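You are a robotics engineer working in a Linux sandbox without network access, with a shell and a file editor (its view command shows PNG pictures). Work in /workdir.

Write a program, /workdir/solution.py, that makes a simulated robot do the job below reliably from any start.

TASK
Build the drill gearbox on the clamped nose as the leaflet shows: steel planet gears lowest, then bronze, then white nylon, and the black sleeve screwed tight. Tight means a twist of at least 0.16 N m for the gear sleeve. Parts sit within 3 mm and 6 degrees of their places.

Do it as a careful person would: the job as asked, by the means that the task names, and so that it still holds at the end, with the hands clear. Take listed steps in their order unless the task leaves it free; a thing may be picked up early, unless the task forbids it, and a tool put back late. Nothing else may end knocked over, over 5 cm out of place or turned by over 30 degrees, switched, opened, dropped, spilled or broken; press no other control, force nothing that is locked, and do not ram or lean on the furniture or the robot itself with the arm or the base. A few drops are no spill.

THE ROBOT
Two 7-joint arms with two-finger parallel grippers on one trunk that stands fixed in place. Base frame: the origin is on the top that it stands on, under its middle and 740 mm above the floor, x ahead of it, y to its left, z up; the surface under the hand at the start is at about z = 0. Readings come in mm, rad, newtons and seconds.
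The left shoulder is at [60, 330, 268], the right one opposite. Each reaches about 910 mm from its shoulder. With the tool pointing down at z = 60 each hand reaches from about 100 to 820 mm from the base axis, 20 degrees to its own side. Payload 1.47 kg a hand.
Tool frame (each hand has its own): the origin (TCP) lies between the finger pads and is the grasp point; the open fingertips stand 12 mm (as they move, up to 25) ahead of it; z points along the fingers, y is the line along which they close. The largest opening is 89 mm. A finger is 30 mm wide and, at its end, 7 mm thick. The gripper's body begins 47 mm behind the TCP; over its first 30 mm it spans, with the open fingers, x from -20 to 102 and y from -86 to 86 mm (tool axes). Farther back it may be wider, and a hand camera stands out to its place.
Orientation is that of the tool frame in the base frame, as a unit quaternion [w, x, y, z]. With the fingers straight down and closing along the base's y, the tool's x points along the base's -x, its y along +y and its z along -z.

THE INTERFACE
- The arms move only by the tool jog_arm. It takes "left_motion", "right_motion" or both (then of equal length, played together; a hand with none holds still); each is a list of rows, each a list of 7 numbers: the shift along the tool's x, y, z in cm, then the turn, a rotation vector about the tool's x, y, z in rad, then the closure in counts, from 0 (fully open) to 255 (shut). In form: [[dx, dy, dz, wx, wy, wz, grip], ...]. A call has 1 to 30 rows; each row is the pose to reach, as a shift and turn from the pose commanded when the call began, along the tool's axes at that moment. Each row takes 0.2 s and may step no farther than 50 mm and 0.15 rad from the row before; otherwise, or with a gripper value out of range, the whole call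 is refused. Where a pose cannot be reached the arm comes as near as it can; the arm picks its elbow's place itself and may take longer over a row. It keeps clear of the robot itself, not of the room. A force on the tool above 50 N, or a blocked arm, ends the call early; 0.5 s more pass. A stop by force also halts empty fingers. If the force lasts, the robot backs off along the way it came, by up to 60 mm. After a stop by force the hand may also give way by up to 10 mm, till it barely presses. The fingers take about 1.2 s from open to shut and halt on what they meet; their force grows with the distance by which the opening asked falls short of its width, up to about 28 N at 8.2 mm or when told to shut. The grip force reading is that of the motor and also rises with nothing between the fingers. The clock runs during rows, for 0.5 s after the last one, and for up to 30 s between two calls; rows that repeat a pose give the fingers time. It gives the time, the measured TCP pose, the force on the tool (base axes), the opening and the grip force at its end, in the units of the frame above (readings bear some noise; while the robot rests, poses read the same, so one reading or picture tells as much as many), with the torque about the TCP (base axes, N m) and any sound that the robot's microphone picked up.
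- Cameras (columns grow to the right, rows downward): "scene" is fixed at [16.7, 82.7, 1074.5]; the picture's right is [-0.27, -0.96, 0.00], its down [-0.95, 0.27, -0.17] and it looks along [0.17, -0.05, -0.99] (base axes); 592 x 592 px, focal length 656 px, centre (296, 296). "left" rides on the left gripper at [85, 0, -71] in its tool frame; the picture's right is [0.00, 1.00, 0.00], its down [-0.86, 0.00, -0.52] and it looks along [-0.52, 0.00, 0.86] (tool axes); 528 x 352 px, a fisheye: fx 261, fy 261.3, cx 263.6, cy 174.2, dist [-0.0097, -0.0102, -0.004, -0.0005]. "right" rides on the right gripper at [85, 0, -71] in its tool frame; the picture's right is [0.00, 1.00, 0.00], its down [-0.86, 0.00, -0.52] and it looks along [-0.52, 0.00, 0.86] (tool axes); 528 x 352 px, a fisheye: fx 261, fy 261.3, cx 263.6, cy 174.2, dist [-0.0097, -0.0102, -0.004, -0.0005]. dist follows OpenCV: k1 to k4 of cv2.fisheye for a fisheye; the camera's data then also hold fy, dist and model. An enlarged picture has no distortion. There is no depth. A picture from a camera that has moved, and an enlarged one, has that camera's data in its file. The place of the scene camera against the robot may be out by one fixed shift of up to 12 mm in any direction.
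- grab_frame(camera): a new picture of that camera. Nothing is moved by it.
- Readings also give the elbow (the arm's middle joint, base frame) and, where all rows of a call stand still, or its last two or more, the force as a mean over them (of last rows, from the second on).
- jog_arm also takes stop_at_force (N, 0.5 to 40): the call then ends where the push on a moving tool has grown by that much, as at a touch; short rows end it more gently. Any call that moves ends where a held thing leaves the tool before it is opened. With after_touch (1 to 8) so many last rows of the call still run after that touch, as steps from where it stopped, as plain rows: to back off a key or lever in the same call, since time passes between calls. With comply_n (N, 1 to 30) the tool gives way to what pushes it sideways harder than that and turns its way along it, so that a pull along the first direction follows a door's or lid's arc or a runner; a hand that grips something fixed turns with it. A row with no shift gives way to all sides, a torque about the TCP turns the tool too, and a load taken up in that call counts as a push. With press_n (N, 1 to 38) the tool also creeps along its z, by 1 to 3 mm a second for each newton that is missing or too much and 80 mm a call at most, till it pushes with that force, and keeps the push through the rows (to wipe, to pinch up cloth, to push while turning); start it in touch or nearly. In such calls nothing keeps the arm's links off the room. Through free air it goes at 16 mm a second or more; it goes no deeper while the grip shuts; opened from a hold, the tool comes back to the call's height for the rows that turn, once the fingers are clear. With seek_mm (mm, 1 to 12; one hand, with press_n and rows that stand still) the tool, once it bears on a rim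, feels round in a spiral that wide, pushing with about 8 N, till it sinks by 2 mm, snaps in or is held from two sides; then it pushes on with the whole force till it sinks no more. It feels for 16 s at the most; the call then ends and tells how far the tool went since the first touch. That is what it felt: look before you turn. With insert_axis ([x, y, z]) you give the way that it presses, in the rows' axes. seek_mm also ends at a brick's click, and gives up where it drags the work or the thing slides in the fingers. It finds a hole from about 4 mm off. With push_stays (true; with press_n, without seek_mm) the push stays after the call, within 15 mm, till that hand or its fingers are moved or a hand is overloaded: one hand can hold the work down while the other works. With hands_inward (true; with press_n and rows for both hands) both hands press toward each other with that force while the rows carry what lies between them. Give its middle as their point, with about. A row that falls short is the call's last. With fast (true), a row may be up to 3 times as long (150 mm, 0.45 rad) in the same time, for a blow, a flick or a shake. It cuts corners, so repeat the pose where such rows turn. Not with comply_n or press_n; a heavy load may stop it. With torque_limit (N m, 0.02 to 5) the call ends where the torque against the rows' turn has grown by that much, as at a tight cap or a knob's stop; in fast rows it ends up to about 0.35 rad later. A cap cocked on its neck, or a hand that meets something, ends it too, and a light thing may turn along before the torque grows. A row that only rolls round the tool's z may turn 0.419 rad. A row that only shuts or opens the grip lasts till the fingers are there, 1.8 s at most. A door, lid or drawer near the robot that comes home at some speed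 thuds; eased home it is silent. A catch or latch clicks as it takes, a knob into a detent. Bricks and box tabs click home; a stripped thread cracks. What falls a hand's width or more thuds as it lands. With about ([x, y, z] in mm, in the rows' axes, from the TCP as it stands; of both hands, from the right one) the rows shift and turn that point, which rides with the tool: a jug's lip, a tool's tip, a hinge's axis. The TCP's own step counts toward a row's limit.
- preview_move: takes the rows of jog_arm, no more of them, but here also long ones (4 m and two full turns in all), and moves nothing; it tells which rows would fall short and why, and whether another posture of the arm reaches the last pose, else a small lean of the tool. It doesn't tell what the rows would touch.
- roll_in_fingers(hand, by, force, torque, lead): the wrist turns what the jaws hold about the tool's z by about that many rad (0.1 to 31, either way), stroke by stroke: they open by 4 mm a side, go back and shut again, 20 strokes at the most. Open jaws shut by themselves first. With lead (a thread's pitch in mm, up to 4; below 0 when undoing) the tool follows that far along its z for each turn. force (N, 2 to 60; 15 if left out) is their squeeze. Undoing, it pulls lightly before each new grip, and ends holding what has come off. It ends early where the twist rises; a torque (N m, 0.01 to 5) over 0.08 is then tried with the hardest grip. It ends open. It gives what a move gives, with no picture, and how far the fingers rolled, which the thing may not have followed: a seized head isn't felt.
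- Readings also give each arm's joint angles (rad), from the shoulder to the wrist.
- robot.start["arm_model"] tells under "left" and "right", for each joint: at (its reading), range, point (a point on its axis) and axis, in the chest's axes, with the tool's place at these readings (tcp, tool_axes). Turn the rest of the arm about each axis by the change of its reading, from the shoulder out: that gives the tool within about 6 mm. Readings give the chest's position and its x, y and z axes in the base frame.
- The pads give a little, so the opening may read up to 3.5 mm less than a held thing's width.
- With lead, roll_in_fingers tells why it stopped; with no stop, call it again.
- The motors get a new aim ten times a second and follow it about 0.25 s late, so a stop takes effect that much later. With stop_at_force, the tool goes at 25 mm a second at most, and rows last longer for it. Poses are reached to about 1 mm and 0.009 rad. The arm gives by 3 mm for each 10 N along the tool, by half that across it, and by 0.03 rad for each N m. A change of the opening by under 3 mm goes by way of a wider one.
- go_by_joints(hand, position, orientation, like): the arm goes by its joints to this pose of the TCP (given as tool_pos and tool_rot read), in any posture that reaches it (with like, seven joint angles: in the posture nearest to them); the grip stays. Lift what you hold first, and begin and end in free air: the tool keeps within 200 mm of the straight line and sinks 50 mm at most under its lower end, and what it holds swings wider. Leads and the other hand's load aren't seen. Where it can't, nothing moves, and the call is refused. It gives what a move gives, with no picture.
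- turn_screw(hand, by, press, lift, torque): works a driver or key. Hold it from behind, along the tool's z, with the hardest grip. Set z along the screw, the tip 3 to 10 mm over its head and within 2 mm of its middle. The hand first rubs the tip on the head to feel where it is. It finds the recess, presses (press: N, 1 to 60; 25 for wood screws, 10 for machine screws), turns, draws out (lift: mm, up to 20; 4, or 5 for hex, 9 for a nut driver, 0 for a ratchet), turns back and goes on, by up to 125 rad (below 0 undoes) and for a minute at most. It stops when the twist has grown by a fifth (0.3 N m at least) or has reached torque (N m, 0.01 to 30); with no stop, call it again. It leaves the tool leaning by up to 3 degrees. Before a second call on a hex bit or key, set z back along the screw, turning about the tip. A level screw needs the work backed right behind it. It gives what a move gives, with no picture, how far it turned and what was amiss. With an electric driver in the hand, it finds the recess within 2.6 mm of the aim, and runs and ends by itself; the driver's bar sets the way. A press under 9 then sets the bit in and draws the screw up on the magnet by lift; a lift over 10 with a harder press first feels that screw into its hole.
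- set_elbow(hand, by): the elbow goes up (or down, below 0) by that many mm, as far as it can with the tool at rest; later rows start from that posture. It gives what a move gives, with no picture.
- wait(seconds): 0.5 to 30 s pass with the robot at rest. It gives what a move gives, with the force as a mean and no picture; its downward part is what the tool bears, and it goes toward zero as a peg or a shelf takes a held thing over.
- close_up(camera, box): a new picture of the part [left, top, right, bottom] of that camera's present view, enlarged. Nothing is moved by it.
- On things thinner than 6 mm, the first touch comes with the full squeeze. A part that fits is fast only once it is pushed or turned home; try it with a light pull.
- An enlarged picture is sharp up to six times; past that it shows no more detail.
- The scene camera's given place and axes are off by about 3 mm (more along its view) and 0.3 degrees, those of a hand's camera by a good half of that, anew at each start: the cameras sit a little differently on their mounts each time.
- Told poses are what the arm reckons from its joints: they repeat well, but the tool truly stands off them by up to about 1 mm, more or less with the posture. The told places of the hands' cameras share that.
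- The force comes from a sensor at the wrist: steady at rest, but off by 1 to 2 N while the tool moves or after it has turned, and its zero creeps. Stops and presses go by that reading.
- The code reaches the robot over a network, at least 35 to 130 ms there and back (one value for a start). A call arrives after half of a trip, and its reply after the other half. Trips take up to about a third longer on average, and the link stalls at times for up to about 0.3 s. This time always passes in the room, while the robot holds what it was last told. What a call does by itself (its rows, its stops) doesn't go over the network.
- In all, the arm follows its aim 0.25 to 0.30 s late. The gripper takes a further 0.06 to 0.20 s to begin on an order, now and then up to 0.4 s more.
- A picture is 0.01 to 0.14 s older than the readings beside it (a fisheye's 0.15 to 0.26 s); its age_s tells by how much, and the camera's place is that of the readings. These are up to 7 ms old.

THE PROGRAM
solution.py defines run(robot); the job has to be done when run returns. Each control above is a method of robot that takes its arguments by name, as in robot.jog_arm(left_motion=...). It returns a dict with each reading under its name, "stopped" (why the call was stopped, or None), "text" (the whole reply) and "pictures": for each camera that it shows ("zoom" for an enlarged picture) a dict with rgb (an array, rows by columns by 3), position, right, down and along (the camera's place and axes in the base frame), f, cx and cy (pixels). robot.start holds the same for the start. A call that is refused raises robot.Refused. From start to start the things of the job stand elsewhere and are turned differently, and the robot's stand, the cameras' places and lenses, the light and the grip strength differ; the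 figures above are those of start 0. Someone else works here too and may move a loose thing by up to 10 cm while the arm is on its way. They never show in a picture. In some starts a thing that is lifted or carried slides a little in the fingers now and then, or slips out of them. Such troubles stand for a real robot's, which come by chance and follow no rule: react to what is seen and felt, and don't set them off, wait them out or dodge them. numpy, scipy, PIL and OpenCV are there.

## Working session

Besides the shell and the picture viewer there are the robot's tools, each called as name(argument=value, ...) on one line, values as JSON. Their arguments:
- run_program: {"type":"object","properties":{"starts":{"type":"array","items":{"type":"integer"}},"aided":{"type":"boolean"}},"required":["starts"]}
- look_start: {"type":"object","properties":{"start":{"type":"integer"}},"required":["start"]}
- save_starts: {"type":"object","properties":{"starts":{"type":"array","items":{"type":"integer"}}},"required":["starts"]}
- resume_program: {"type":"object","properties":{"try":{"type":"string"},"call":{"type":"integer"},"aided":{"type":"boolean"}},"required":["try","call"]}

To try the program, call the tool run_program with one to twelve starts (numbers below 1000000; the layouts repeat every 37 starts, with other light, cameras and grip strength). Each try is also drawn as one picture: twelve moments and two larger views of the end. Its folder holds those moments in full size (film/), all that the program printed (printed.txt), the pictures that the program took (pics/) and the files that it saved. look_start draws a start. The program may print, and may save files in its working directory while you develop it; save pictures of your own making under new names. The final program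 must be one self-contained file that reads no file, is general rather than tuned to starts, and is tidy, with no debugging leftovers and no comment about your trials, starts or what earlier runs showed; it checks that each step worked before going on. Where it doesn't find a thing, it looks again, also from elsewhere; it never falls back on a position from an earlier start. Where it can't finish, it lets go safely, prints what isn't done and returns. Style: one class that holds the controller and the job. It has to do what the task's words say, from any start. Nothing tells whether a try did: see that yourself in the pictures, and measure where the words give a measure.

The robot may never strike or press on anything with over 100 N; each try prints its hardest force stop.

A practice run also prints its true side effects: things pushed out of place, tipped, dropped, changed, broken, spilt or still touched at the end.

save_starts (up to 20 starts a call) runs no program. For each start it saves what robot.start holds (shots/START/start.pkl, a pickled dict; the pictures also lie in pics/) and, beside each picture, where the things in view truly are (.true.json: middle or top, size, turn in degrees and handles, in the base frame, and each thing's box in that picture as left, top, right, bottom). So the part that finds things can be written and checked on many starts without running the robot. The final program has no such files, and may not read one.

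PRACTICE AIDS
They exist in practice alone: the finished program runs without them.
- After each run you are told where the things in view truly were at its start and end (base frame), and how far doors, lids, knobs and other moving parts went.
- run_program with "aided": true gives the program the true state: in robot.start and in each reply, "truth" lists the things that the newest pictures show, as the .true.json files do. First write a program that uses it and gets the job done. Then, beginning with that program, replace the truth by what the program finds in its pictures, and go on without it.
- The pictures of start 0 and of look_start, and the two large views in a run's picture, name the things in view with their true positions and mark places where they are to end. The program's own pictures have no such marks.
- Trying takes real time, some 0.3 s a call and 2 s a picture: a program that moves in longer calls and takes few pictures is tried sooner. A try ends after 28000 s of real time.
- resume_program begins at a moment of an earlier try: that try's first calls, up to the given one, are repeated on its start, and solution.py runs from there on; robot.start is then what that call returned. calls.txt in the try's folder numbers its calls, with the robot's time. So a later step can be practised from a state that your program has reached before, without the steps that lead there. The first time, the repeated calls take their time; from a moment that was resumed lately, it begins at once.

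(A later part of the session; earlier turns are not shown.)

```bash
cd /workdir && cat dev/w4.py dev/w1.py; grep -n "gear \[2.8 -108" -A22 runs/069_start104/log.txt | cut -c1-170 | head -40; ls runs/069_start104/film | head -20
```

```text
from off import *
V=load(sys.argv[1]); ns=eval(sys.argv[2]); ns=[n for n in V if n in ns]; print(ns)
S=int(sys.argv[3]) if len(sys.argv)>3 else 400
ims=[cv2.resize(show(V[n],[],gamma=.7),(S,S)) for n in ns[:12]]
while len(ims)%4: ims.append(0*ims[0])
cv2.imwrite('/tmp/o.png',np.vstack([np.hstack(ims[i:i+4]) for i in range(0,len(ims),4)]))
from off import *
import sys,glob
run=sys.argv[1]; p=np.array(eval(sys.argv[2]),float); R=float(sys.argv[3]); lo=int(sys.argv[4]) if len(sys.argv)>4 else 0
out=[]
for f in sorted(glob.glob(f'/workdir/runs/{run}/v*.pkl'),key=lambda f:int(f.split('/v')[-1][:-4])):
    n=int(f.split('/v')[-1][:-4])
    if n<lo: continue
    d=pickle.load(open(f,'rb')); v=SimpleNamespace(**d); v.rgb=np.zeros((528,528,3))
    px=project(v,p)
    if (p-v.eye)@v.axes[2]>50 and in_picture(v,px,20): out.append((scale_at(v,p),n,v.eye.round()))
out.sort(key=lambda t:-t[0]); 
ims=[]
for s,n,e in out[:12]:
    v=load1(run,n); px=project(v,p); h=R*s
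    M=np.array([[160/h,0,160-px[0]*160/h],[0,160/h,160-px[1]*160/h]])
    im=cv2.warpAffine(v.rgb,M,(320,320),flags=cv2.INTER_CUBIC); cv2.putText(im,f'{n} {e}',(3,14),0,.45,(255,255,0),1); cv2.circle(im,(160,160),2,(255,0,0),-1); ims.append(im)
while len(ims)%4: ims.append(np.zeros((320,320,3),np.float32))
cv2.imwrite('/tmp/o.png',np.vstack([np.hstack(ims[i:i+4]) for i in range(0,len(ims),4)])[...,::-1])
76:FOUND gear [2.8 -108.0 0.0|tilt 0.1 yaw 13] 0.91 0.85 84
77-FOUND gear [138.7 77.4 0.0|tilt 0.1 yaw 8] 0.90 0.85 87
78-FOUND gear [267.4 64.8 0.0|tilt 0.3 yaw 6] 0.90 0.85 81
79-FOUND gear [311.1 0.1 0.0|tilt 0.1 yaw 0] 0.89 0.85 90
80-FOUND gear [308.2 -265.6 0.0|tilt 0.2 yaw 13] 0.87 0.85 66
81-FOUND spindle [198.8 -298.1 0.0|tilt 0.1 yaw 74] 0.84 0.77 66
82-FOUND gear [109.3 41.1 0.0|tilt 0.2 yaw 5] 0.84 0.77 87
83-CONFIRM carrier [92.1 -202.0 0.3|tilt 2.7 yaw 1] 0.75 69
84-  #91 prev r n13 11.6s [346.6 109.9 338.9|tilt 10.6 yaw 30] F [0.2, 0.0, 0.4] Tz 0.0 w 88.8 0.1 q3 0.59 q6 1.71 ['ok']
85-  #92 jog_ r n16 2.6s [117.8 -195.8 161.7|tilt 18.8 yaw 15] F [0.2, 0.2, 0.6] Tz 0.01 w 88.8 0.1 q3 0.28 q6 1.53 
86-FOUND carrier [92.7 -202.6 0.1|tilt 1.0 yaw 1] 0.76 0.65 93
87-MISSING [] total 215 mount [ 4.75  1.96 -6.03] [ 0.86 -1.23 -1.14] offset [-0.63  0.73  0.  ]
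88-took 215 total 215 clock 184 {'preview_move': 22, 'jog_arm': 66, 'close_up': 24}
89-DUMP s00 93
90-STEP ('spindle', None) 
91-plan spindle [198.8 -298.1 0.0|tilt 0.1 yaw 74] 1.5s ('left', 'cost 0.88', '[204.7 -288.1 60.3|tilt 0.1 yaw -120]', 47.0)
92-  #94 prev r n18 1.4s [117.8 -195.8 161.7|tilt 18.8 yaw 15] F [0.2, 0.2, 0.6] Tz 0.01 w 88.8 0.1 q3 0.28 q6 1.53 ['ok']
93-  #95 jog_ r n21 2.4s [287.0 -647.4 328.0|tilt 0.1 yaw -55] F [0.2, 0.3, 0.8] Tz 0.01 w 88.8 0.1 q3 -0.53 q6 1.40 
94-  #96 prev l n16 0.4s [288.0 646.6 328.2|tilt 0.1 yaw 55] F [0.8, 0.1, -0.6] Tz -0.03 w 88.8 0.0 q3 -0.83 q6 1.45 ['ok']
95-  #97 jog_ l n30 3.6s [227.2 -271.6 128.5|tilt 0.2 yaw -116] F [0.5, 0.0, -0.7] Tz -0.02 w 47.2 0.0 q3 0.08 q6 1.06 
96-  #98 jog_ l n5 1.0s [205.4 -287.9 107.9|tilt 0.2 yaw -120] F [0.5, 0.0, -0.7] Tz -0.03 w 47.2 0.1 q3 0.10 q6 1.03 
97-  #100 prev l n1 2.3s [205.4 -287.9 107.9|tilt 0.2 yaw -120] F [0.5, 0.0, -0.7] Tz -0.03 w 47.2 0.1 q3 0.10 q6 1.03 ['ok']
98-  #101 jog_ l n4 1.2s [205.4 -287.9 107.9|tilt 0.2 yaw -120] F [0.4, 0.2, -0.6] Tz -0.04 w 47.2 0.0 q3 0.10 q6 1.03 
--
407:plan gear [2.8 -108.0 0.0|tilt 0.1 yaw 13] 6.6s ('left', 'cost 0.86', '[13.9 -111.1 28.6|tilt 0.1 yaw 165]', 23.0)
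408-  #359 prev l n19 2.0s [215.3 -202.7 138.7|tilt 0.1 yaw -73] F [0.0, 0.3, -0.3] Tz -0.01 w 19.6 0.1 q3 0.33 q6 0.96 ['ok']
409-  #360 jog_ l n22 2.5s [13.9 -110.9 109.0|tilt 0.2 yaw 165] F [0.0, -0.3, -0.2] Tz 0.04 w 22.8 0.0 q3 0.49 q6 0.74 
410-  #362 prev l n2 0.7s [13.9 -110.9 109.0|tilt 0.2 yaw 165] F [0.0, -0.3, -0.2] Tz 0.04 w 22.8 0.0 q3 0.49 q6 0.74 ['ok']
411-  #363 jog_ l n5 0.9s [13.4 -111.2 64.6|tilt 0.3 yaw 165] F [0.3, -0.7, 0.5] Tz 0.03 w 22.8 0.1 q3 0.47 q6 0.63 
412:refit gear [2.8 -108.0 0.0|tilt 0.1 yaw 13] -> [7.2 -114.7 0.0|tilt 0.0 yaw 12] 0.10
413-SETBACK the gear isn't where it was 
414-  #365 prev l n20 0.8s [13.4 -111.2 64.6|tilt 0.3 yaw 165] F [0.3, -0.7, 0.5] Tz 0.03 w 22.8 0.1 q3 0.47 q6 0.63 ['ok']
415-  #366 jog_ l n30 2.9s [399.3 455.6 396.6|tilt 0.4 yaw -5] F [-0.1, -0.7, -0.1] Tz -0.03 w 22.8 0.1 q3 -0.37 q6 1.60 
416-  #367 jog_ l n13 1.4s [286.5 646.8 328.2|tilt 0.3 yaw 55] F [0.0, -0.1, 0.2] Tz -0.01 w 22.8 0.0 q3 -0.62 q6 1.41 
417-  #368 prev r n14 0.2s [287.5 -646.9 327.5|tilt 0.1 yaw -54] F [-0.5, 0.1, -0.2] Tz 0.0 w 88.4 0.1 q3 -0.68 q6 1.42 ['ok']
418-  #369 jog_ r n17 2.2s [205.5 -287.2 315.2|tilt 15.5 yaw 30] F [-0.3, 0.4, -0.2] Tz -0.01 w 88.4 0.1 q3 -0.06 q6 1.63 
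419-  #371 prev r n5 0.2s [205.5 -287.2 315.2|tilt 15.5 yaw 30] F [-0.3, 0.4, -0.2] Tz -0.01 w 88.4 0.1 q3 -0.06 q6 1.63 ['ok']
420-  #372 jog_ r n8 1.0s [353.8 -251.3 314.8|tilt 15.5 yaw 30] F [-0.2, 0.3, -0.4] Tz 0.0 w 88.4 0.0 q3 -0.10 q6 1.17 
421-  #374 prev r n12 0.2s [353.8 -251.3 314.8|tilt 15.5 yaw 30] F [-0.2, 0.3, -0.4] Tz 0.0 w 88.4 0.0 q3 -0.10 q6 1.17 ['ok']
422-  #375 jog_ r n15 1.6s [60.3 -200.7 314.8|tilt 15.3 yaw 105] F [0.1, 0.1, -0.4] Tz 0.0 w 88.4 0.0 q3 0.05 q6 1.79 
00_0s.png
01_61s.png
02_192s.png
03_301s.png
04_690s.png
05_1048s.png
06_1472s.png
07_1850s.png
08_2538s.png
09_3134s.png
10_4087s.png
11_4388s.png
```

View /workdir/runs/069_start104/film.png

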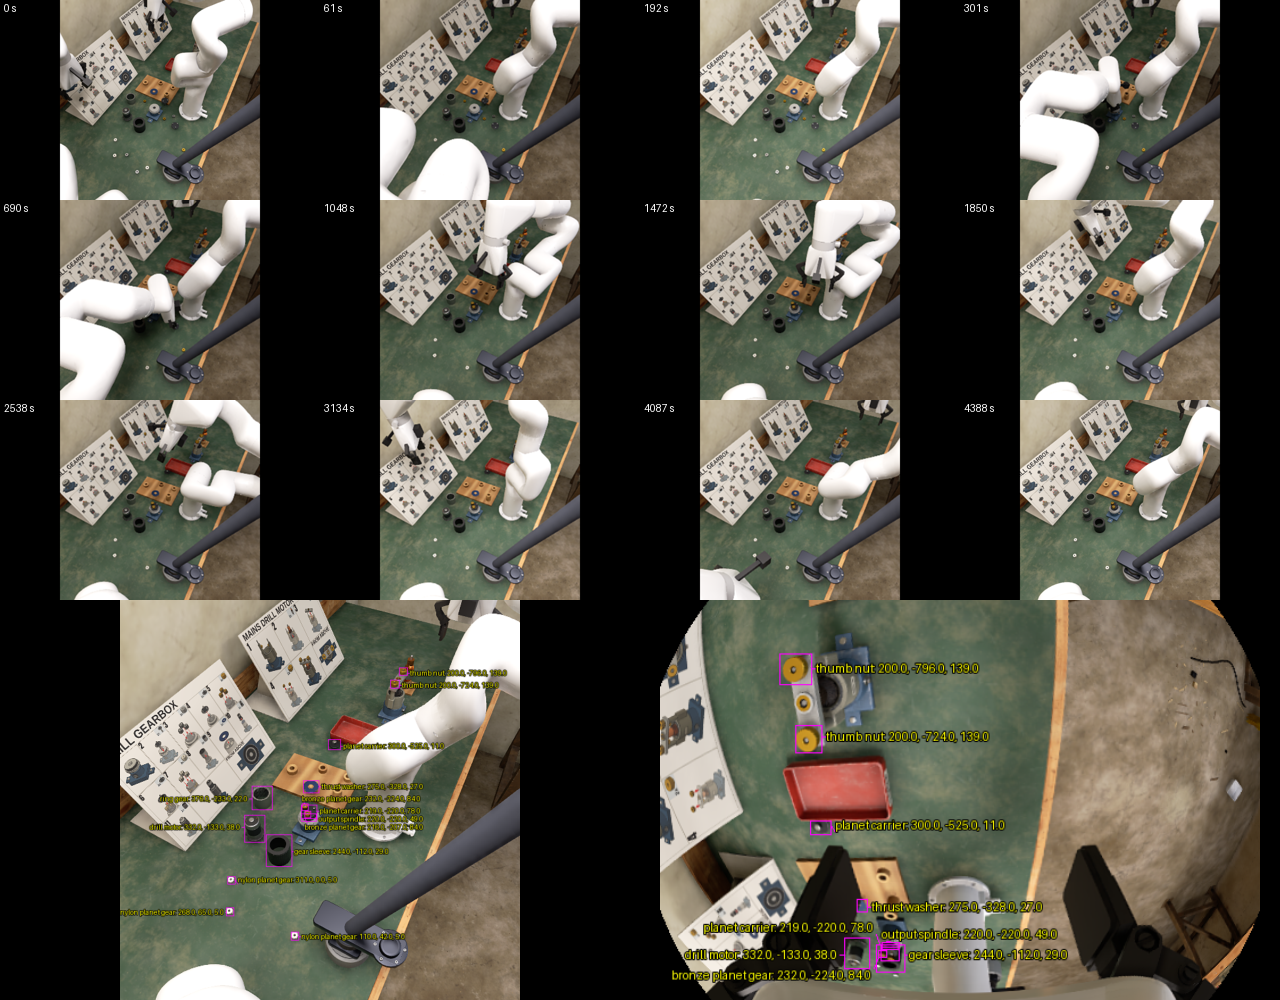

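```bash
cd /workdir && ./py w1.py 069_start104 "(0,-110,5)" 110 360 && cp /tmp/o.png /tmp/a.png; grep -n "plan carrier \[221.6" -A14 runs/069_start104/log.txt | cut -c1-190
```

```text
241:plan carrier [221.6 -496.1 0.0|tilt 0.1 yaw 109] 0.7s ('right', 'cost 0.54', '[223.0 -501.2 30.9|tilt 14.9 yaw -75]', 47.0)
242-  #210 prev r n3 0.5s [230.4 -511.6 76.3|tilt 15.2 yaw -60] F [-0.2, 0.1, 0.4] Tz 0.0 w 47.2 0.1 q3 -0.53 q6 0.90 ['ok']
243-  #211 jog_ r n6 1.1s [226.3 -513.1 75.8|tilt 14.8 yaw -75] F [-0.3, 0.0, 0.3] Tz -0.01 w 47.2 0.1 q3 -0.54 q6 0.87 
244-  #212 jog_ r n2 0.6s [224.4 -506.7 52.4|tilt 15.0 yaw -75] F [-0.1, -0.1, 0.3] Tz 0.0 w 47.2 0.0 q3 -0.55 q6 0.77 
245-  #213 jog_ r n6 1.2s [222.9 -501.1 30.9|tilt 14.8 yaw -75] F [0.0, 0.3, 0.3] Tz 0.0 w 47.2 0.1 q3 -0.56 q6 0.68 
246-  #214 jog_ r n1 0.9s [222.9 -501.1 31.0|tilt 14.8 yaw -75] F [0.1, 0.1, 0.4] Tz 0.0 w 37.6 28.2 q3 -0.56 q6 0.68 
247-  #215 jog_ r n6 1.3s [225.9 -512.3 85.9|tilt 14.8 yaw -75] F [0.3, 0.2, -0.4] Tz 0.01 w 37.6 28.3 q3 -0.52 q6 0.92 
248-  #216 prev r n15 0.8s [225.9 -512.3 85.9|tilt 14.8 yaw -75] F [0.3, 0.2, -0.4] Tz 0.01 w 37.6 28.3 q3 -0.52 q6 0.92 ['ok']
249-  #217 jog_ r n18 1.1s [293.4 -408.4 128.3|tilt 15.1 yaw -48] F [-0.1, -0.3, 0.6] Tz 0.0 w 0.0 22.5 q3 -0.30 q6 1.07 ['stopped in row 7 : the held thing left the tool']
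250-  #218 jog_ r n5 0.9s [277.3 -469.7 124.6|tilt 14.7 yaw -63] F [-0.3, 0.1, 0.2] Tz -0.01 w 0.0 22.9 q3 -0.40 q6 1.04 
251-  #219 prev r n15 0.6s [277.3 -469.7 124.6|tilt 14.7 yaw -63] F [-0.3, 0.1, 0.2] Tz -0.01 w 0.0 22.9 q3 -0.40 q6 1.04 ['ok']
252-  #220 jog_ r n18 2.2s [226.0 -219.9 131.5|tilt 15.0 yaw 11] F [-0.1, -0.1, 0.4] Tz 0.0 w 0.0 22.2 q3 0.11 q6 1.18 
253-  #221 jog_ r n1 0.9s [226.0 -219.9 131.5|tilt 15.0 yaw 11] F [-0.1, 0.0, 0.4] Tz 0.01 w 40.0 0.1 q3 0.11 q6 1.18 
254-  #222 jog_ r n1 0.5s [226.0 -219.9 131.5|tilt 15.0 yaw 11] F [-0.1, 0.0, 0.4] Tz -0.01 w 43.9 0.1 q3 0.11 q6 1.18 
255-  #223 jog_ r n6 0.9s [225.6 -220.0 167.0|tilt 15.0 yaw 11] F [-0.2, 0.0, 0.5] Tz 0.0 w 43.9 0.1 q3 0.08 q6 1.32 [ WARN:0@0.754] global loadsave.cpp:1063 imwrite_ Unsupported depth image for selected encoder is fallbacked to CV_8U.
```

View /tmp/a.png

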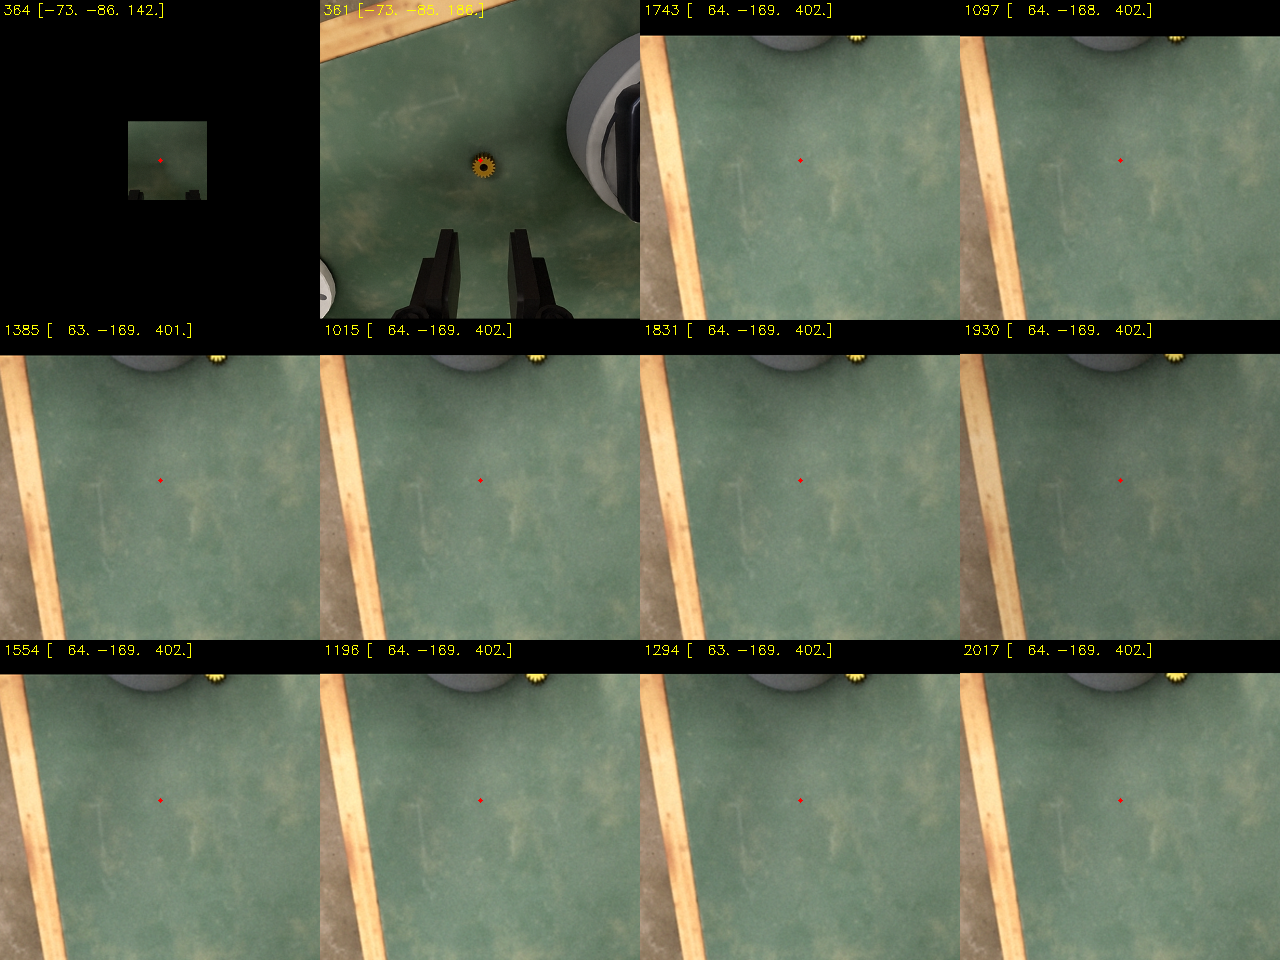

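```bash
cd /workdir && grep -n "STEP ('washer'" -A32 runs/069_start101/log.txt | cut -c1-170 | tail -24; ./py w1.py 069_start101 "(220,79,104)" 32 520 2>/dev/null; cp /tmp/o.png /tmp/a.png; grep -h "insert washer\|VERIFY washer" runs/0[45]*/log.txt runs/069*/log.txt | cut -c1-130 | tail -40
```

```text
639-  #521 jog_ l n4 0.8s [282.9 -68.8 47.6|tilt 0.2 yaw 15] F [0.1, -0.3, 0.1] Tz 0.0 w 52.8 0.2 q3 0.10 q6 0.59 
640-  #522 jog_ l n1 1.4s [282.9 -68.7 47.6|tilt 0.2 yaw 15] F [0.0, -0.4, 0.4] Tz -0.01 w 43.2 27.6 q3 0.10 q6 0.59 
641-  #523 jog_ l n5 1.8s [283.1 -68.9 92.0|tilt 0.2 yaw 15] F [0.1, -0.4, -0.1] Tz 0.0 w 43.2 26.9 q3 0.11 q6 0.71 
642-  #524 prev l n5 0.2s [283.1 -68.9 92.0|tilt 0.2 yaw 15] F [0.1, -0.4, -0.1] Tz 0.0 w 43.2 26.9 q3 0.11 q6 0.71 ['ok']
643-  #525 jog_ l n8 2.1s [219.7 79.7 151.5|tilt 0.2 yaw 18] F [0.0, -0.2, -0.2] Tz 0.0 w 43.2 27.6 q3 0.03 q6 0.90 
644-held washer [-0.2 0.3 20.9|tilt 179.6 yaw 17] 0.93
645-sight ring [219.5 79.5 62.2|tilt 0.1 yaw 1] 0.65
646-  #527 jog_ l n3 1.1s [219.9 79.4 134.3|tilt 0.3 yaw 18] F [0.0, -0.2, -0.1] Tz 0.0 w 43.2 26.4 q3 0.04 q6 0.84 
647-  #528 jog_ l n7 2.9s [220.5 78.6 129.3|tilt 0.1 yaw 18] F [-0.8, 0.4, 6.0] Tz -0.01 w 43.2 27.3 q3 0.04 q6 0.81 
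648-insert washer release 2.0 height 5.20 [-0.2 0.3 20.9|tilt 179.6 yaw 17]
649-  #529 jog_ l n1 2.0s [220.5 78.7 129.3|tilt 0.1 yaw 18] F [0.1, 0.1, 0.1] Tz 0.0 w 46.3 0.1 q3 0.04 q6 0.81 
650-  #530 jog_ l n1 0.9s [220.5 78.7 129.3|tilt 0.1 yaw 18] F [0.1, 0.1, 0.0] Tz 0.0 w 50.4 0.0 q3 0.04 q6 0.81 
651-  #531 jog_ l n6 1.3s [220.2 78.5 154.8|tilt 0.1 yaw 18] F [0.0, 0.2, 0.1] Tz -0.01 w 50.4 0.1 q3 0.04 q6 0.91 
652-VERIFY washer [220.2 77.7 103.2|tilt 0.2 yaw -2] seat [219.5 79.5 103.2|tilt 0.0 yaw 0] off 1.89 0.67
653-NOT SEATED? [220.8 77.9 104.0|tilt 3.9 yaw -3] 0.92
654-  #533 prev l n8 0.3s [220.2 78.5 154.8|tilt 0.1 yaw 18] F [0.0, 0.2, 0.1] Tz -0.01 w 50.4 0.1 q3 0.04 q6 0.91 ['ok']
655-  #534 jog_ l n11 2.0s [207.5 86.2 218.0|tilt 10.5 yaw -30] F [0.1, 0.2, 0.0] Tz 0.0 w 88.8 0.0 q3 -0.15 q6 1.29 
656-VERIFY washer [220.7 78.1 103.2|tilt 0.1 yaw 27] seat [219.5 79.5 103.2|tilt 0.0 yaw 0] off 1.85 0.60
657-NOT SEATED? [219.8 78.7 100.6|tilt 4.7 yaw -6] 0.62
658-plan washer [219.8 78.7 100.6|tilt 4.7 yaw -6] 3.8s None
659-plan washer [219.8 78.7 100.6|tilt 4.7 yaw -6] 3.7s None
660-plan washer [219.8 78.7 100.6|tilt 4.7 yaw -6] 3.7s None
661-plan sleeve [290.1 112.1 0.2|tilt 0.4 yaw -1] 0.2s ('left', 'cost 0.17', '[290.4 112.4 71.8|tilt 0.4 yaw -15]', 66.5)
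662-  #536 prev l n4 6.4s [207.5 86.2 218.0|tilt 10.5 yaw -30] F [0.1, 0.2, 0.0] Tz 0.0 w 88.8 0.0 q3 -0.15 q6 1.29 ['ok']
insert washer release 2.0 height 5.34 [0.5 -0.7 20.5|tilt 178.5 yaw -64]
VERIFY washer [219.8 -18.8 103.2|tilt 0.2 yaw 6] seat [220.6 -20.1 103.2|tilt 0.0 yaw 0] off 1.53 0.69
insert washer release 2.0 height 4.67 [0.2 0.2 20.9|tilt 178.5 yaw -136]
VERIFY washer [221.9 -20.8 103.1|tilt 0.3 yaw 3] seat [220.7 -20.8 103.2|tilt 0.0 yaw 0] off 1.19 0.74
insert washer release 2.0 height 5.27 [-0.4 0.1 20.7|tilt 179.4 yaw 180]
VERIFY washer [221.0 -19.4 103.2|tilt 0.1 yaw 0] seat [220.7 -18.8 103.2|tilt 0.0 yaw 0] off 0.66 0.75
insert washer release 2.0 height 4.75 [-0.9 -0.0 20.8|tilt 179.2 yaw 30]
VERIFY washer [219.5 -18.8 103.2|tilt 0.2 yaw 13] seat [220.0 -19.9 103.2|tilt 0.0 yaw 0] off 1.14 0.42
insert washer release 2.0 height 5.78 [-1.8 -1.5 20.0|tilt 179.8 yaw 16]
VERIFY washer [220.7 -219.5 103.2|tilt 0.2 yaw 11] seat [219.9 -219.7 103.2|tilt 0.0 yaw 0] off 0.78 0.76
insert washer release 2.0 height 4.73 [-0.1 0.1 21.3|tilt 179.3 yaw 149]
VERIFY washer [221.8 32.2 103.2|tilt 0.2 yaw 7] seat [220.5 30.7 103.2|tilt 0.0 yaw 0] off 2.01 0.75
insert washer release 2.0 height 6.11 [-0.2 0.3 20.4|tilt 178.2 yaw -45]
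VERIFY washer [218.9 32.3 103.2|tilt 0.1 yaw -1] seat [219.2 31.1 103.2|tilt 0.0 yaw 0] off 1.22 0.90
insert washer release 2.0 height 4.62 [0.2 -0.3 21.4|tilt 178.7 yaw -108]
VERIFY washer [221.0 -69.1 103.1|tilt 0.2 yaw -15] seat [220.5 -70.0 103.2|tilt 0.0 yaw 0] off 0.99 0.74
insert washer release 2.0 height 5.07 [-0.5 -1.2 20.6|tilt 179.4 yaw 93]
VERIFY washer [220.2 80.3 103.1|tilt 0.2 yaw 1] seat [219.9 79.8 103.2|tilt 0.0 yaw 0] off 0.56 0.86
insert washer release 2.0 height 4.91 [-0.5 0.9 21.0|tilt 179.6 yaw 15]
VERIFY washer [221.0 -20.9 103.2|tilt 0.1 yaw -1] seat [220.2 -20.9 103.2|tilt 0.0 yaw 0] off 0.79 0.92
insert washer release 2.0 height 4.95 [0.6 -2.0 20.9|tilt 179.9 yaw 143]
VERIFY washer [221.7 81.8 103.2|tilt 0.2 yaw 6] seat [220.7 80.2 103.2|tilt 0.0 yaw 0] off 1.92 0.78
insert washer release 2.0 height 5.20 [-0.2 0.3 20.9|tilt 179.6 yaw 17]
VERIFY washer [220.2 77.7 103.2|tilt 0.2 yaw -2] seat [219.5 79.5 103.2|tilt 0.0 yaw 0] off 1.89 0.67
VERIFY washer [220.7 78.1 103.2|tilt 0.1 yaw 27] seat [219.5 79.5 103.2|tilt 0.0 yaw 0] off 1.85 0.60
insert washer release 2.0 height 4.55 [-0.1 -1.1 21.2|tilt 179.9 yaw 151]
VERIFY washer [221.6 -19.1 103.2|tilt 0.2 yaw -1] seat [220.8 -19.9 103.2|tilt 0.0 yaw 0] off 1.11 0.82
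insert washer release 2.0 height 5.24 [0.5 -0.7 21.1|tilt 178.9 yaw -103]
VERIFY washer [221.3 -19.5 103.1|tilt 0.2 yaw -1] seat [220.4 -19.4 103.2|tilt 0.0 yaw 0] off 0.91 0.76
insert washer release 2.0 height 5.00 [-0.3 -0.5 20.6|tilt 179.2 yaw -117]
VERIFY washer [221.2 79.1 103.2|tilt 0.2 yaw -16] seat [219.9 79.6 103.2|tilt 0.0 yaw 0] off 1.37 0.63
```

View /tmp/a.png

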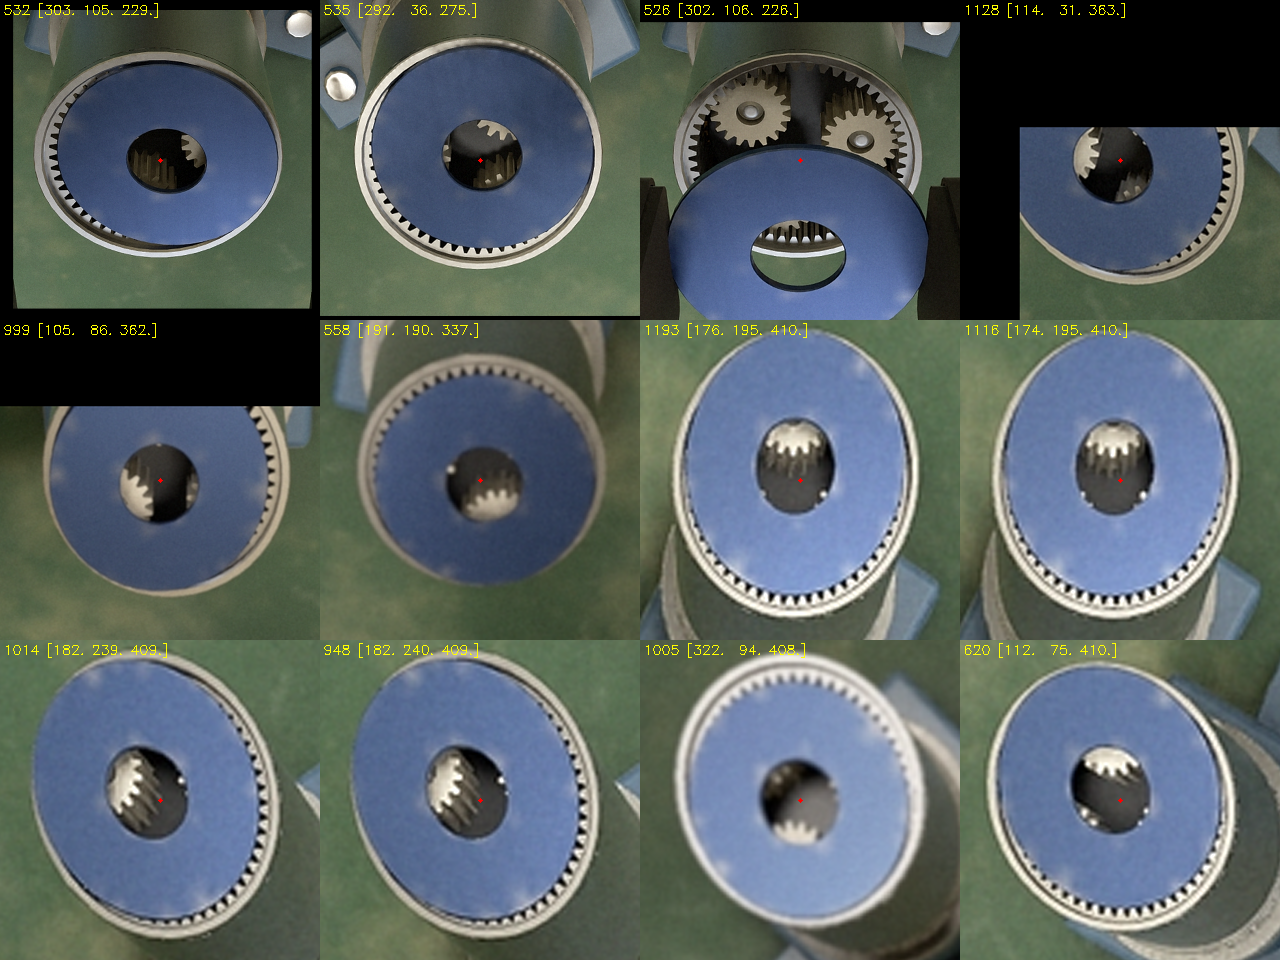

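```bash
cd /workdir && wc -l src/*.py && cat src/9_job.py
```

```text
   118 src/1_geometry.py
   179 src/2_shapes.py
   125 src/3_arm.py
   285 src/4_vision.py
    40 src/5_constants.py
   344 src/6_controller.py
   389 src/7_planner.py
   272 src/8_survey.py
   288 src/9_job.py
  2040 total
    def freedom(self, skip):
        """For each cell of the bench: how much room a hand has there, but for some things."""
        taken = ~self.mat
        for level in (5, 30):
            taken |= self.room(BENCH + Z * level, skip, "left") < 1
        free = np.minimum(ndimage.distance_transform_edt(~taken) * CELL, 100)
        return free - np.maximum(np.abs(BENCH[..., 1] - np.mean(self.sides)) + 150 - np.ptp(self.sides) / 2, 0)

    def spots(self, thing, tilts):
        """For each arm, the freest place on the mat to set a thing down, at one of some tilts."""
        free = self.freedom([thing])
        free -= 0.05 * length(BENCH - self.nose.pose[:3, 3]) + np.maximum(60 - length(BENCH - thing.pose[:3, 3]), 0)
        targets = []
        for foot in self.feet:
            merit = free - 0.3 * np.maximum(np.abs(length(BENCH - foot[:3, 3]) - 330) - 70, 0)
            targets.append(make_target(BENCH.reshape(-1, 3)[merit.argmax()], tilts=sorted({*tilts, *np.negative(tilts)}),
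                                       cost=(100 - merit.max()) / 100, skip=[thing]))
        return targets

    def put_down(self, hand, targets):
        """Sets the held thing down on the mat. Where it is left to tip over, it has to be found again."""
        thing = self.load[hand]
        way = self.placement(hand, thing.shape, thing.in_hand, targets)
        if way is None:
            raise Setback(f"there is no place to set the {thing.kind} down")
        self.travel(hand, moved(way.tool, Z * way.target.hover))
        self.check_load(hand)
        self.move(hand, moved(way.tool, Z * (way.release or -2)), step=3, rest=1, stop_at_force=4)
        self.let_go(hand)
        thing.failures, thing.moves = [], thing.moves + 1
        if min(abs(tilt_of(thing.pose) - tilt_of(poses[0])) for poses in resting(thing.kind)) > 0.15:
            self.forget(thing)

    def set_aside(self, thing):
        """Moves a thing to a free place, nearer to upright if that can be done. Tells whether it could be gripped."""
        lying = [(tilt,) for tilt, _ in RESTS.get(thing.kind, []) if tilt_of(thing.pose) > 2 > tilt > 1][:1]
        for tilts in (TIPS_UPRIGHT.get(thing.kind, (0,)), *lying, (tilt_of(thing.pose),)):
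            targets = self.spots(thing, tilts)
            grasp = self.approach(thing, partial(self.plan, targets=targets))
            if grasp:
                self.pick(thing, grasp)
                self.put_down(grasp.hand, targets)
                return True
        return False

    def best_drag(self, hand, gear):
        """The straight shift of a hand that takes the gear in its fingers most into the open."""
        shifts = on_circle(1, compass(36))[:, None] * np.arange(0, 73, 4)[:, None]
        tools, places = frame(shifts.reshape(-1, 3)) @ self.tool(hand), apply(gear.pose, gear.shape.middle) + shifts
        gaps = self.clearance(hand, tools, gripper(round(self.opening(hand))).skin, [gear]).reshape(shifts.shape[:2])
        gaps = np.minimum(gaps, self.room(places, [gear]) - 8)
        clear = (gaps > np.minimum(gaps[:, :1] + 0.1 * length(shifts), 2) - 0.3) & solve(self.arms[hand], tools)[1].reshape(gaps.shape)
        free = ndimage.map_coordinates(self.freedom([gear]), np.moveaxis((places - BENCH[0, 0])[..., :2] / CELL, -1, 0), order=1)
        merit = np.where(np.cumprod(clear, 1), np.minimum(free, 85) - 0.1 * length(shifts), -99)
        return shifts.reshape(-1, 3)[merit.argmax()]

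    def draw_out(self, gear):
        """Nips a gear that can't be gripped and draws it over the mat into the open. Tells whether that was tried.
        The squeeze is light, or the gear would pop out."""
        grasp = gear.kind == "gear" and apply(gear.pose, gear.shape.middle)[2] < 9 and self.approach(gear, self.best_nip)
        if not grasp:
            return False
        hand, shift = grasp.hand, 0 * Z
        if self.descend(grasp, 2):
            self.grip(hand, grasp.width - 2)
            start = self.tool(hand)
            self.move(hand, moved(self.commanded[hand], self.best_drag(hand, gear) + 0.7 * Z), step=6, stop_at_force=8)
            shift = (self.tool(hand) - start)[:3, 3] * [1, 1, 0]
            self.grip(hand, grasp.opening)
        self.move(hand, moved(grasp.standoff, shift), step=12, rest=3)
        before, gear.pose = gear.pose, moved(gear.pose, shift)
        if not self.refit(hand, gear, 9):
            gear.pose = before
        drawn = length((gear.pose - before)[:3, 3]) > 4
        gear.failures = [] if drawn else [*gear.failures, (hand, grasp.tool)]
        return True

    def shift_block(self, thing):
        """Draws the wooden block a little away from a thing that it hems in, by its tall post; twice at the most."""
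        block, middle = self.block, apply(thing.pose, thing.shape.middle)
        shift = max(on_circle(14, compass(24)), key=lambda shift: distance(block.shape, block.pose, middle - shift))
        room = self.room(apply(block.pose, block.shape.skin) + shift, [block, *self.loose()]).min()
        if block.moves > 1 or room < 3 or not 5 < distance(block.shape, block.pose, middle) < 45:
            return
        tools = frame(apply(block.pose, POST + Z * (46 + fingertip(26)))) @ spin(Z, compass(24)) @ spin(X, np.pi)
        choices = []
        for hand in HANDS:
            joints, reached = solve(self.arms[hand], tools)
            gaps = np.min([self.clearance(hand, frame(way) @ tools, gripper(40).coarse) for way in (0 * Z, shift, Z * 40)], 0)
            choices += [(self.effort(hand, joints)[k] - gaps[k] / 10, hand, k) for k in np.flatnonzero(reached & (gaps > 2))]
        if not choices:
            return
        _, hand, k = min(choices)
        grasp = SimpleNamespace(hand=hand, tool=tools[k], standoff=moved(tools[k], Z * 40), opening=40)
        self.travel(hand, grasp.standoff, grasp.opening)
        if self.descend(grasp, 0):
            self.grip(hand, -1)
            self.move(hand, moved(self.commanded[hand], shift), step=4, stop_at_force=12)
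            shift = (self.tool(hand) - grasp.tool)[:3, 3] * [1, 1, 0]
            self.grip(hand, grasp.opening)
            for other in self.loose():
                other.pose = moved(other.pose, shift * (distance(block.shape, block.pose, apply(other.pose, other.shape.skin)).min() < 2))
            block.pose, block.moves = moved(block.pose, shift), block.moves + 1
        self.move(hand, moved(self.tool(hand), Z * 40))

    def make_way(self, thing):
        """Moves a thing that can't be gripped for its seat, or else the nearest loose thing that can be moved.
        Where none can, the block is shifted, they are all made out anew and the arms are parked otherwise."""
        points = apply(thing.pose, thing.shape.skin)
        gaps = [(distance(other.shape, other.pose, points).min(), other) for other in self.loose()
                if other is not thing and other.kind != "washer"]
        near = [other for gap, other in sorted(gaps, key=lambda pair: pair[0] - pair[1].shape.size) if gap < 60]
        if not (self.set_aside(thing) or self.draw_out(thing) or any(self.set_aside(other) for other in near)):
            if not thing.failures:
                self.shift_block(thing)
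                self.bearing += 2.4
                view = self.look(apply(thing.pose, thing.shape.middle), 100, 260, 0.45, bearing=self.bearing)
                if view:
                    for other in [thing, *near]:
                        self.forget(other)
                    self.examine([view])
                self.park_anew(self.swings[1:] + self.swings[:1])
                raise Setback(f"the {thing.kind} can't be reached")
            thing.failures = []

    # ------------------------------------------------------------ the job

    def seat_of(self, thing, target):
        """The pose in which a part comes to rest in a seat."""
        return frame(apply(target.base.pose, target.local) + Z * THREAD * (thing.kind == "sleeve"))

    def settle(self, thing, seats, play):
        """Notes a part as seated if it lies in one of some seats, but for some play. Tells whether it does."""
        for target in seats:
            seat, pose = self.seat_of(thing, target), thing.pose
            if length(apply(pose - seat, thing.shape.middle)) < play and tilt_of(pose) < 0.07:
                thing.pose, thing.base = moved(pose, Z * (seat - pose)[2, 3], leaning(pose, frame())), target.base
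        return thing.base is not None

    def seated(self, hand, thing, target):
        """Looks whether a part that was let go sits in its seat, if need be also from another side."""
        seat = self.seat_of(thing, target)
        points = np.vstack([apply(seat, thing.shape.skin), target.landmarks])
        middle = (points.min(0) + points.max(0)) / 2
        radius = length(points - middle).max() + 4
        seen = self.find_at_seat(self.picture(hand, middle, radius), thing, target)
        if thing.base is None:
            self.bearing += 2.4
            view = self.look(middle, radius, 190, 0.45, bearing=self.bearing)
            seen = self.find_at_seat(view, thing, target) if view else seen
        if not seen:
            self.forget(thing)
        return thing.base is not None

    def find_at_seat(self, view, thing, target):
        """Notes where a view shows a part, in its seat or above it. Tells whether it is made out."""
        shape, seat = WASHER_HOLE if thing.kind == "washer" else thing.shape, self.seat_of(thing, target)
        blockers = self.blockers(seat[:3, 3], [thing, self.clamp])
        sway = 0.003 if thing.kind == "washer" else 0.02
        pose, support = locate(view, shape, [seat], spread(4, 0.7), [3, 3, 0.1, sway, sway, 0.3], blockers)
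        if thing.kind == "gear":
            thing.pose, thing.base = seat, target.base
            self.sight(view, target.base, [])
        LOG('VERIFY', thing.kind, P6(pose), 'seat', P6(self.seat_of(thing, target)), 'off %.2f' % length(apply(pose - self.seat_of(thing, target), shape.middle)), '%.2f' % support)
        thing.pose, thing.base = pose, None
        if support > SEEN and self.settle(thing, [target], 1.5):
            return True
        higher = frame(np.outer(np.arange(0, shape.entry + 6, 2), Z)) @ seat
        pose, _ = best_match(view, looks(shape, seat)[1], higher, spread(3, 1), 0.7, [*blockers, (view.hand, view.tool)])
        thing.pose, support = locate(view, shape, [pose], spread(12, 1), [3, 3, 3, 7 * sway, 7 * sway, 0.3], blockers)
        LOG('NOT SEATED?', P6(thing.pose), '%.2f' % support)
        if support > SEEN:
            self.settle(thing, [target], 2)
        return support > SEEN

    def base_for(self, kind):
        """The seated part that the next one goes onto."""
        stack = [self.nose, *(thing for thing in self.things if thing.base is not None)]
        under = {"gear": ("spindle", "carrier"), "carrier": ("spindle", "carrier"), "washer": ("ring",), "motor": ("ring",)}
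        return [thing for thing in stack if thing.kind in under.get(kind, ("nose",))][-1]

    def fit(self, kind, metal):
        """One try at seating a part. Tells whether it sits."""
        self.search(kind)
        seats = self.seats(kind, self.base_for(kind))
        things = sorted(self.loose(kind, metal), key=lambda thing: tilt_of(thing.pose).round(1) + len(thing.failures) - thing.pose[2, 3] / 10)
        if not things:
            raise Setback(f"no {kind} is to be found")
        for thing in things:
            grasp = self.approach(thing, partial(self.plan, targets=seats))
            if not among(thing, self.loose(kind, metal)):
                return False
            if self.settle(thing, seats, 2):
                return True
            if grasp:
                self.pick(thing, grasp)
                target = self.insert(grasp.hand, seats)
                self.let_go(grasp.hand)
                return self.seated(grasp.hand, thing, target)
        self.make_way(things[0])
        return False

    def recover(self):
        """Frees the hands after a setback: what is still held goes down on the mat, what fell has to be found."""
        for hand, thing in self.load.items():
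            if thing and self.holds(hand, thing.shape):
                self.put_down(hand, self.spots(thing, (0, tilt_of(thing.pose))))
            elif thing:
                self.load[hand] = None
                self.traces.append((self.traces[-1] + self.tool(hand)[:3, 3]) / 2)
                self.traces.append(self.tool(hand)[:3, 3])

    def persist(self, action, *arguments):
        """Repeats an action till it tells that it is done."""
        for _ in range(TRIES):
            try:
                self.recover()
                if action(*arguments):
                    return
            except TROUBLES as setback:
                print(f"Trying again: {setback}.")
                LOG('SETBACK', setback, '' if type(setback) is Setback else __import__('traceback').format_exc())
        raise Setback("too many tries failed")

    def tighten(self):
        """One try at screwing the sleeve down. Tells whether it is tight."""
        sleeve, motor = (next(thing for thing in self.things if thing.kind == kind) for kind in ("sleeve", "motor"))
        shape = sleeve.shape
        level = sleeve.pose[2, 3] + shape.solids[1].top + fingertip(shape.width) - 7
        tools = frame([*sleeve.pose[:2, 3], level]) @ spin(Z, compass(24)) @ spin(X, np.pi)
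        choices = []
        for hand in HANDS:
            joints, reached = solve(self.arms[hand], tools)
            costs = self.effort(hand, joints) + np.abs(joints[:, 6] + 0.8) + np.abs(joints[:, 3] - 2.2)
            choices += [(costs[k], hand, k) for k in np.flatnonzero(reached)]
        _, hand, k = min(choices)
        self.travel(hand, moved(tools[k], Z * 30), shape.width + 10)
        view = self.picture(hand, apply(sleeve.pose, shape.middle), shape.size + 6)
        pose, support = locate(view, shape, [sleeve.pose], spread(3, 0.7), [2, 2, 0.1, 0.01, 0.01, 0.3], [(motor.shape, motor.pose)])
        goal = moved(tools[k], (pose - sleeve.pose)[:3, 3] * [1, 1, 0] * (support > SEEN))
        if self.move(hand, goal, step=5, stop_at_force=8):
            self.move(hand, moved(goal, Z * 30))
            raise Setback("the fingers don't pass over the sleeve")
        rolled, tight = 0, False
        while rolled < 45 and not tight:
            reply = self.call("roll_in_fingers", hand=hand, by=24, force=15, torque=TIGHT, lead=1.5)
            LOG(reply["text"].split("chest axes")[1].split("\n")[1:])
            rolled += 24
            tight = "rose to the torque" in reply["text"]
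        self.start_anew(hand)
        self.grip(hand, shape.width + 14)
        self.move(hand, moved(self.tool(hand), Z * 45), step=15, rest=3)
        view = self.picture(hand, apply(sleeve.pose, shape.middle), shape.size + 6)
        home = moved(sleeve.pose, Z * (self.seats("sleeve", self.nose)[0].place - sleeve.pose[:3, 3])[2])
        pose, support = locate(view, shape, [home], spread(3, 0.7), [0.3, 0.3, 4, 0.01, 0.01, 0.3], [(motor.shape, motor.pose)])
        LOG('TIGHT', tight, P6(pose), '%.2f' % support)
        return tight and (support < SEEN or (pose - home)[2, 3] < 2)

    def withdraw(self, hand):
        """Parks a hand. What it still holds is first lowered till it rests, and let go."""
        if self.load[hand]:
            self.move(hand, moved(self.tool(hand), -Z * self.tool(hand)[2, 3]), step=4, stop_at_force=4)
            self.let_go(hand)
        self.park(hand)

    def build(self):
        """Does the job, or as much of it as can be done, and leaves the hands empty and clear."""
        try:
            self.persist(self.survey)
            while self.steps:
                self.persist(self.fit, *self.steps[0])
                self.steps.pop(0)
                if self.swings != SWINGS:
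                    self.park_anew(SWINGS)
            self.persist(self.tighten)
            print("The gearbox is built and its sleeve is tight.")
        except TROUBLES as setback:
            left = [" ".join(filter(None, step[::-1])) for step in self.steps] + ["tightening the sleeve"]
            print(f"Not done ({setback}): {', '.join(left)}.")
        for action in (self.recover, *(partial(self.withdraw, hand) for hand in HANDS)):
            try:
                action()
            except TROUBLES as setback:
                print(f"The hands aren't clear: {setback}.")


def run(robot):
    GearboxBuilder(robot).build()
```

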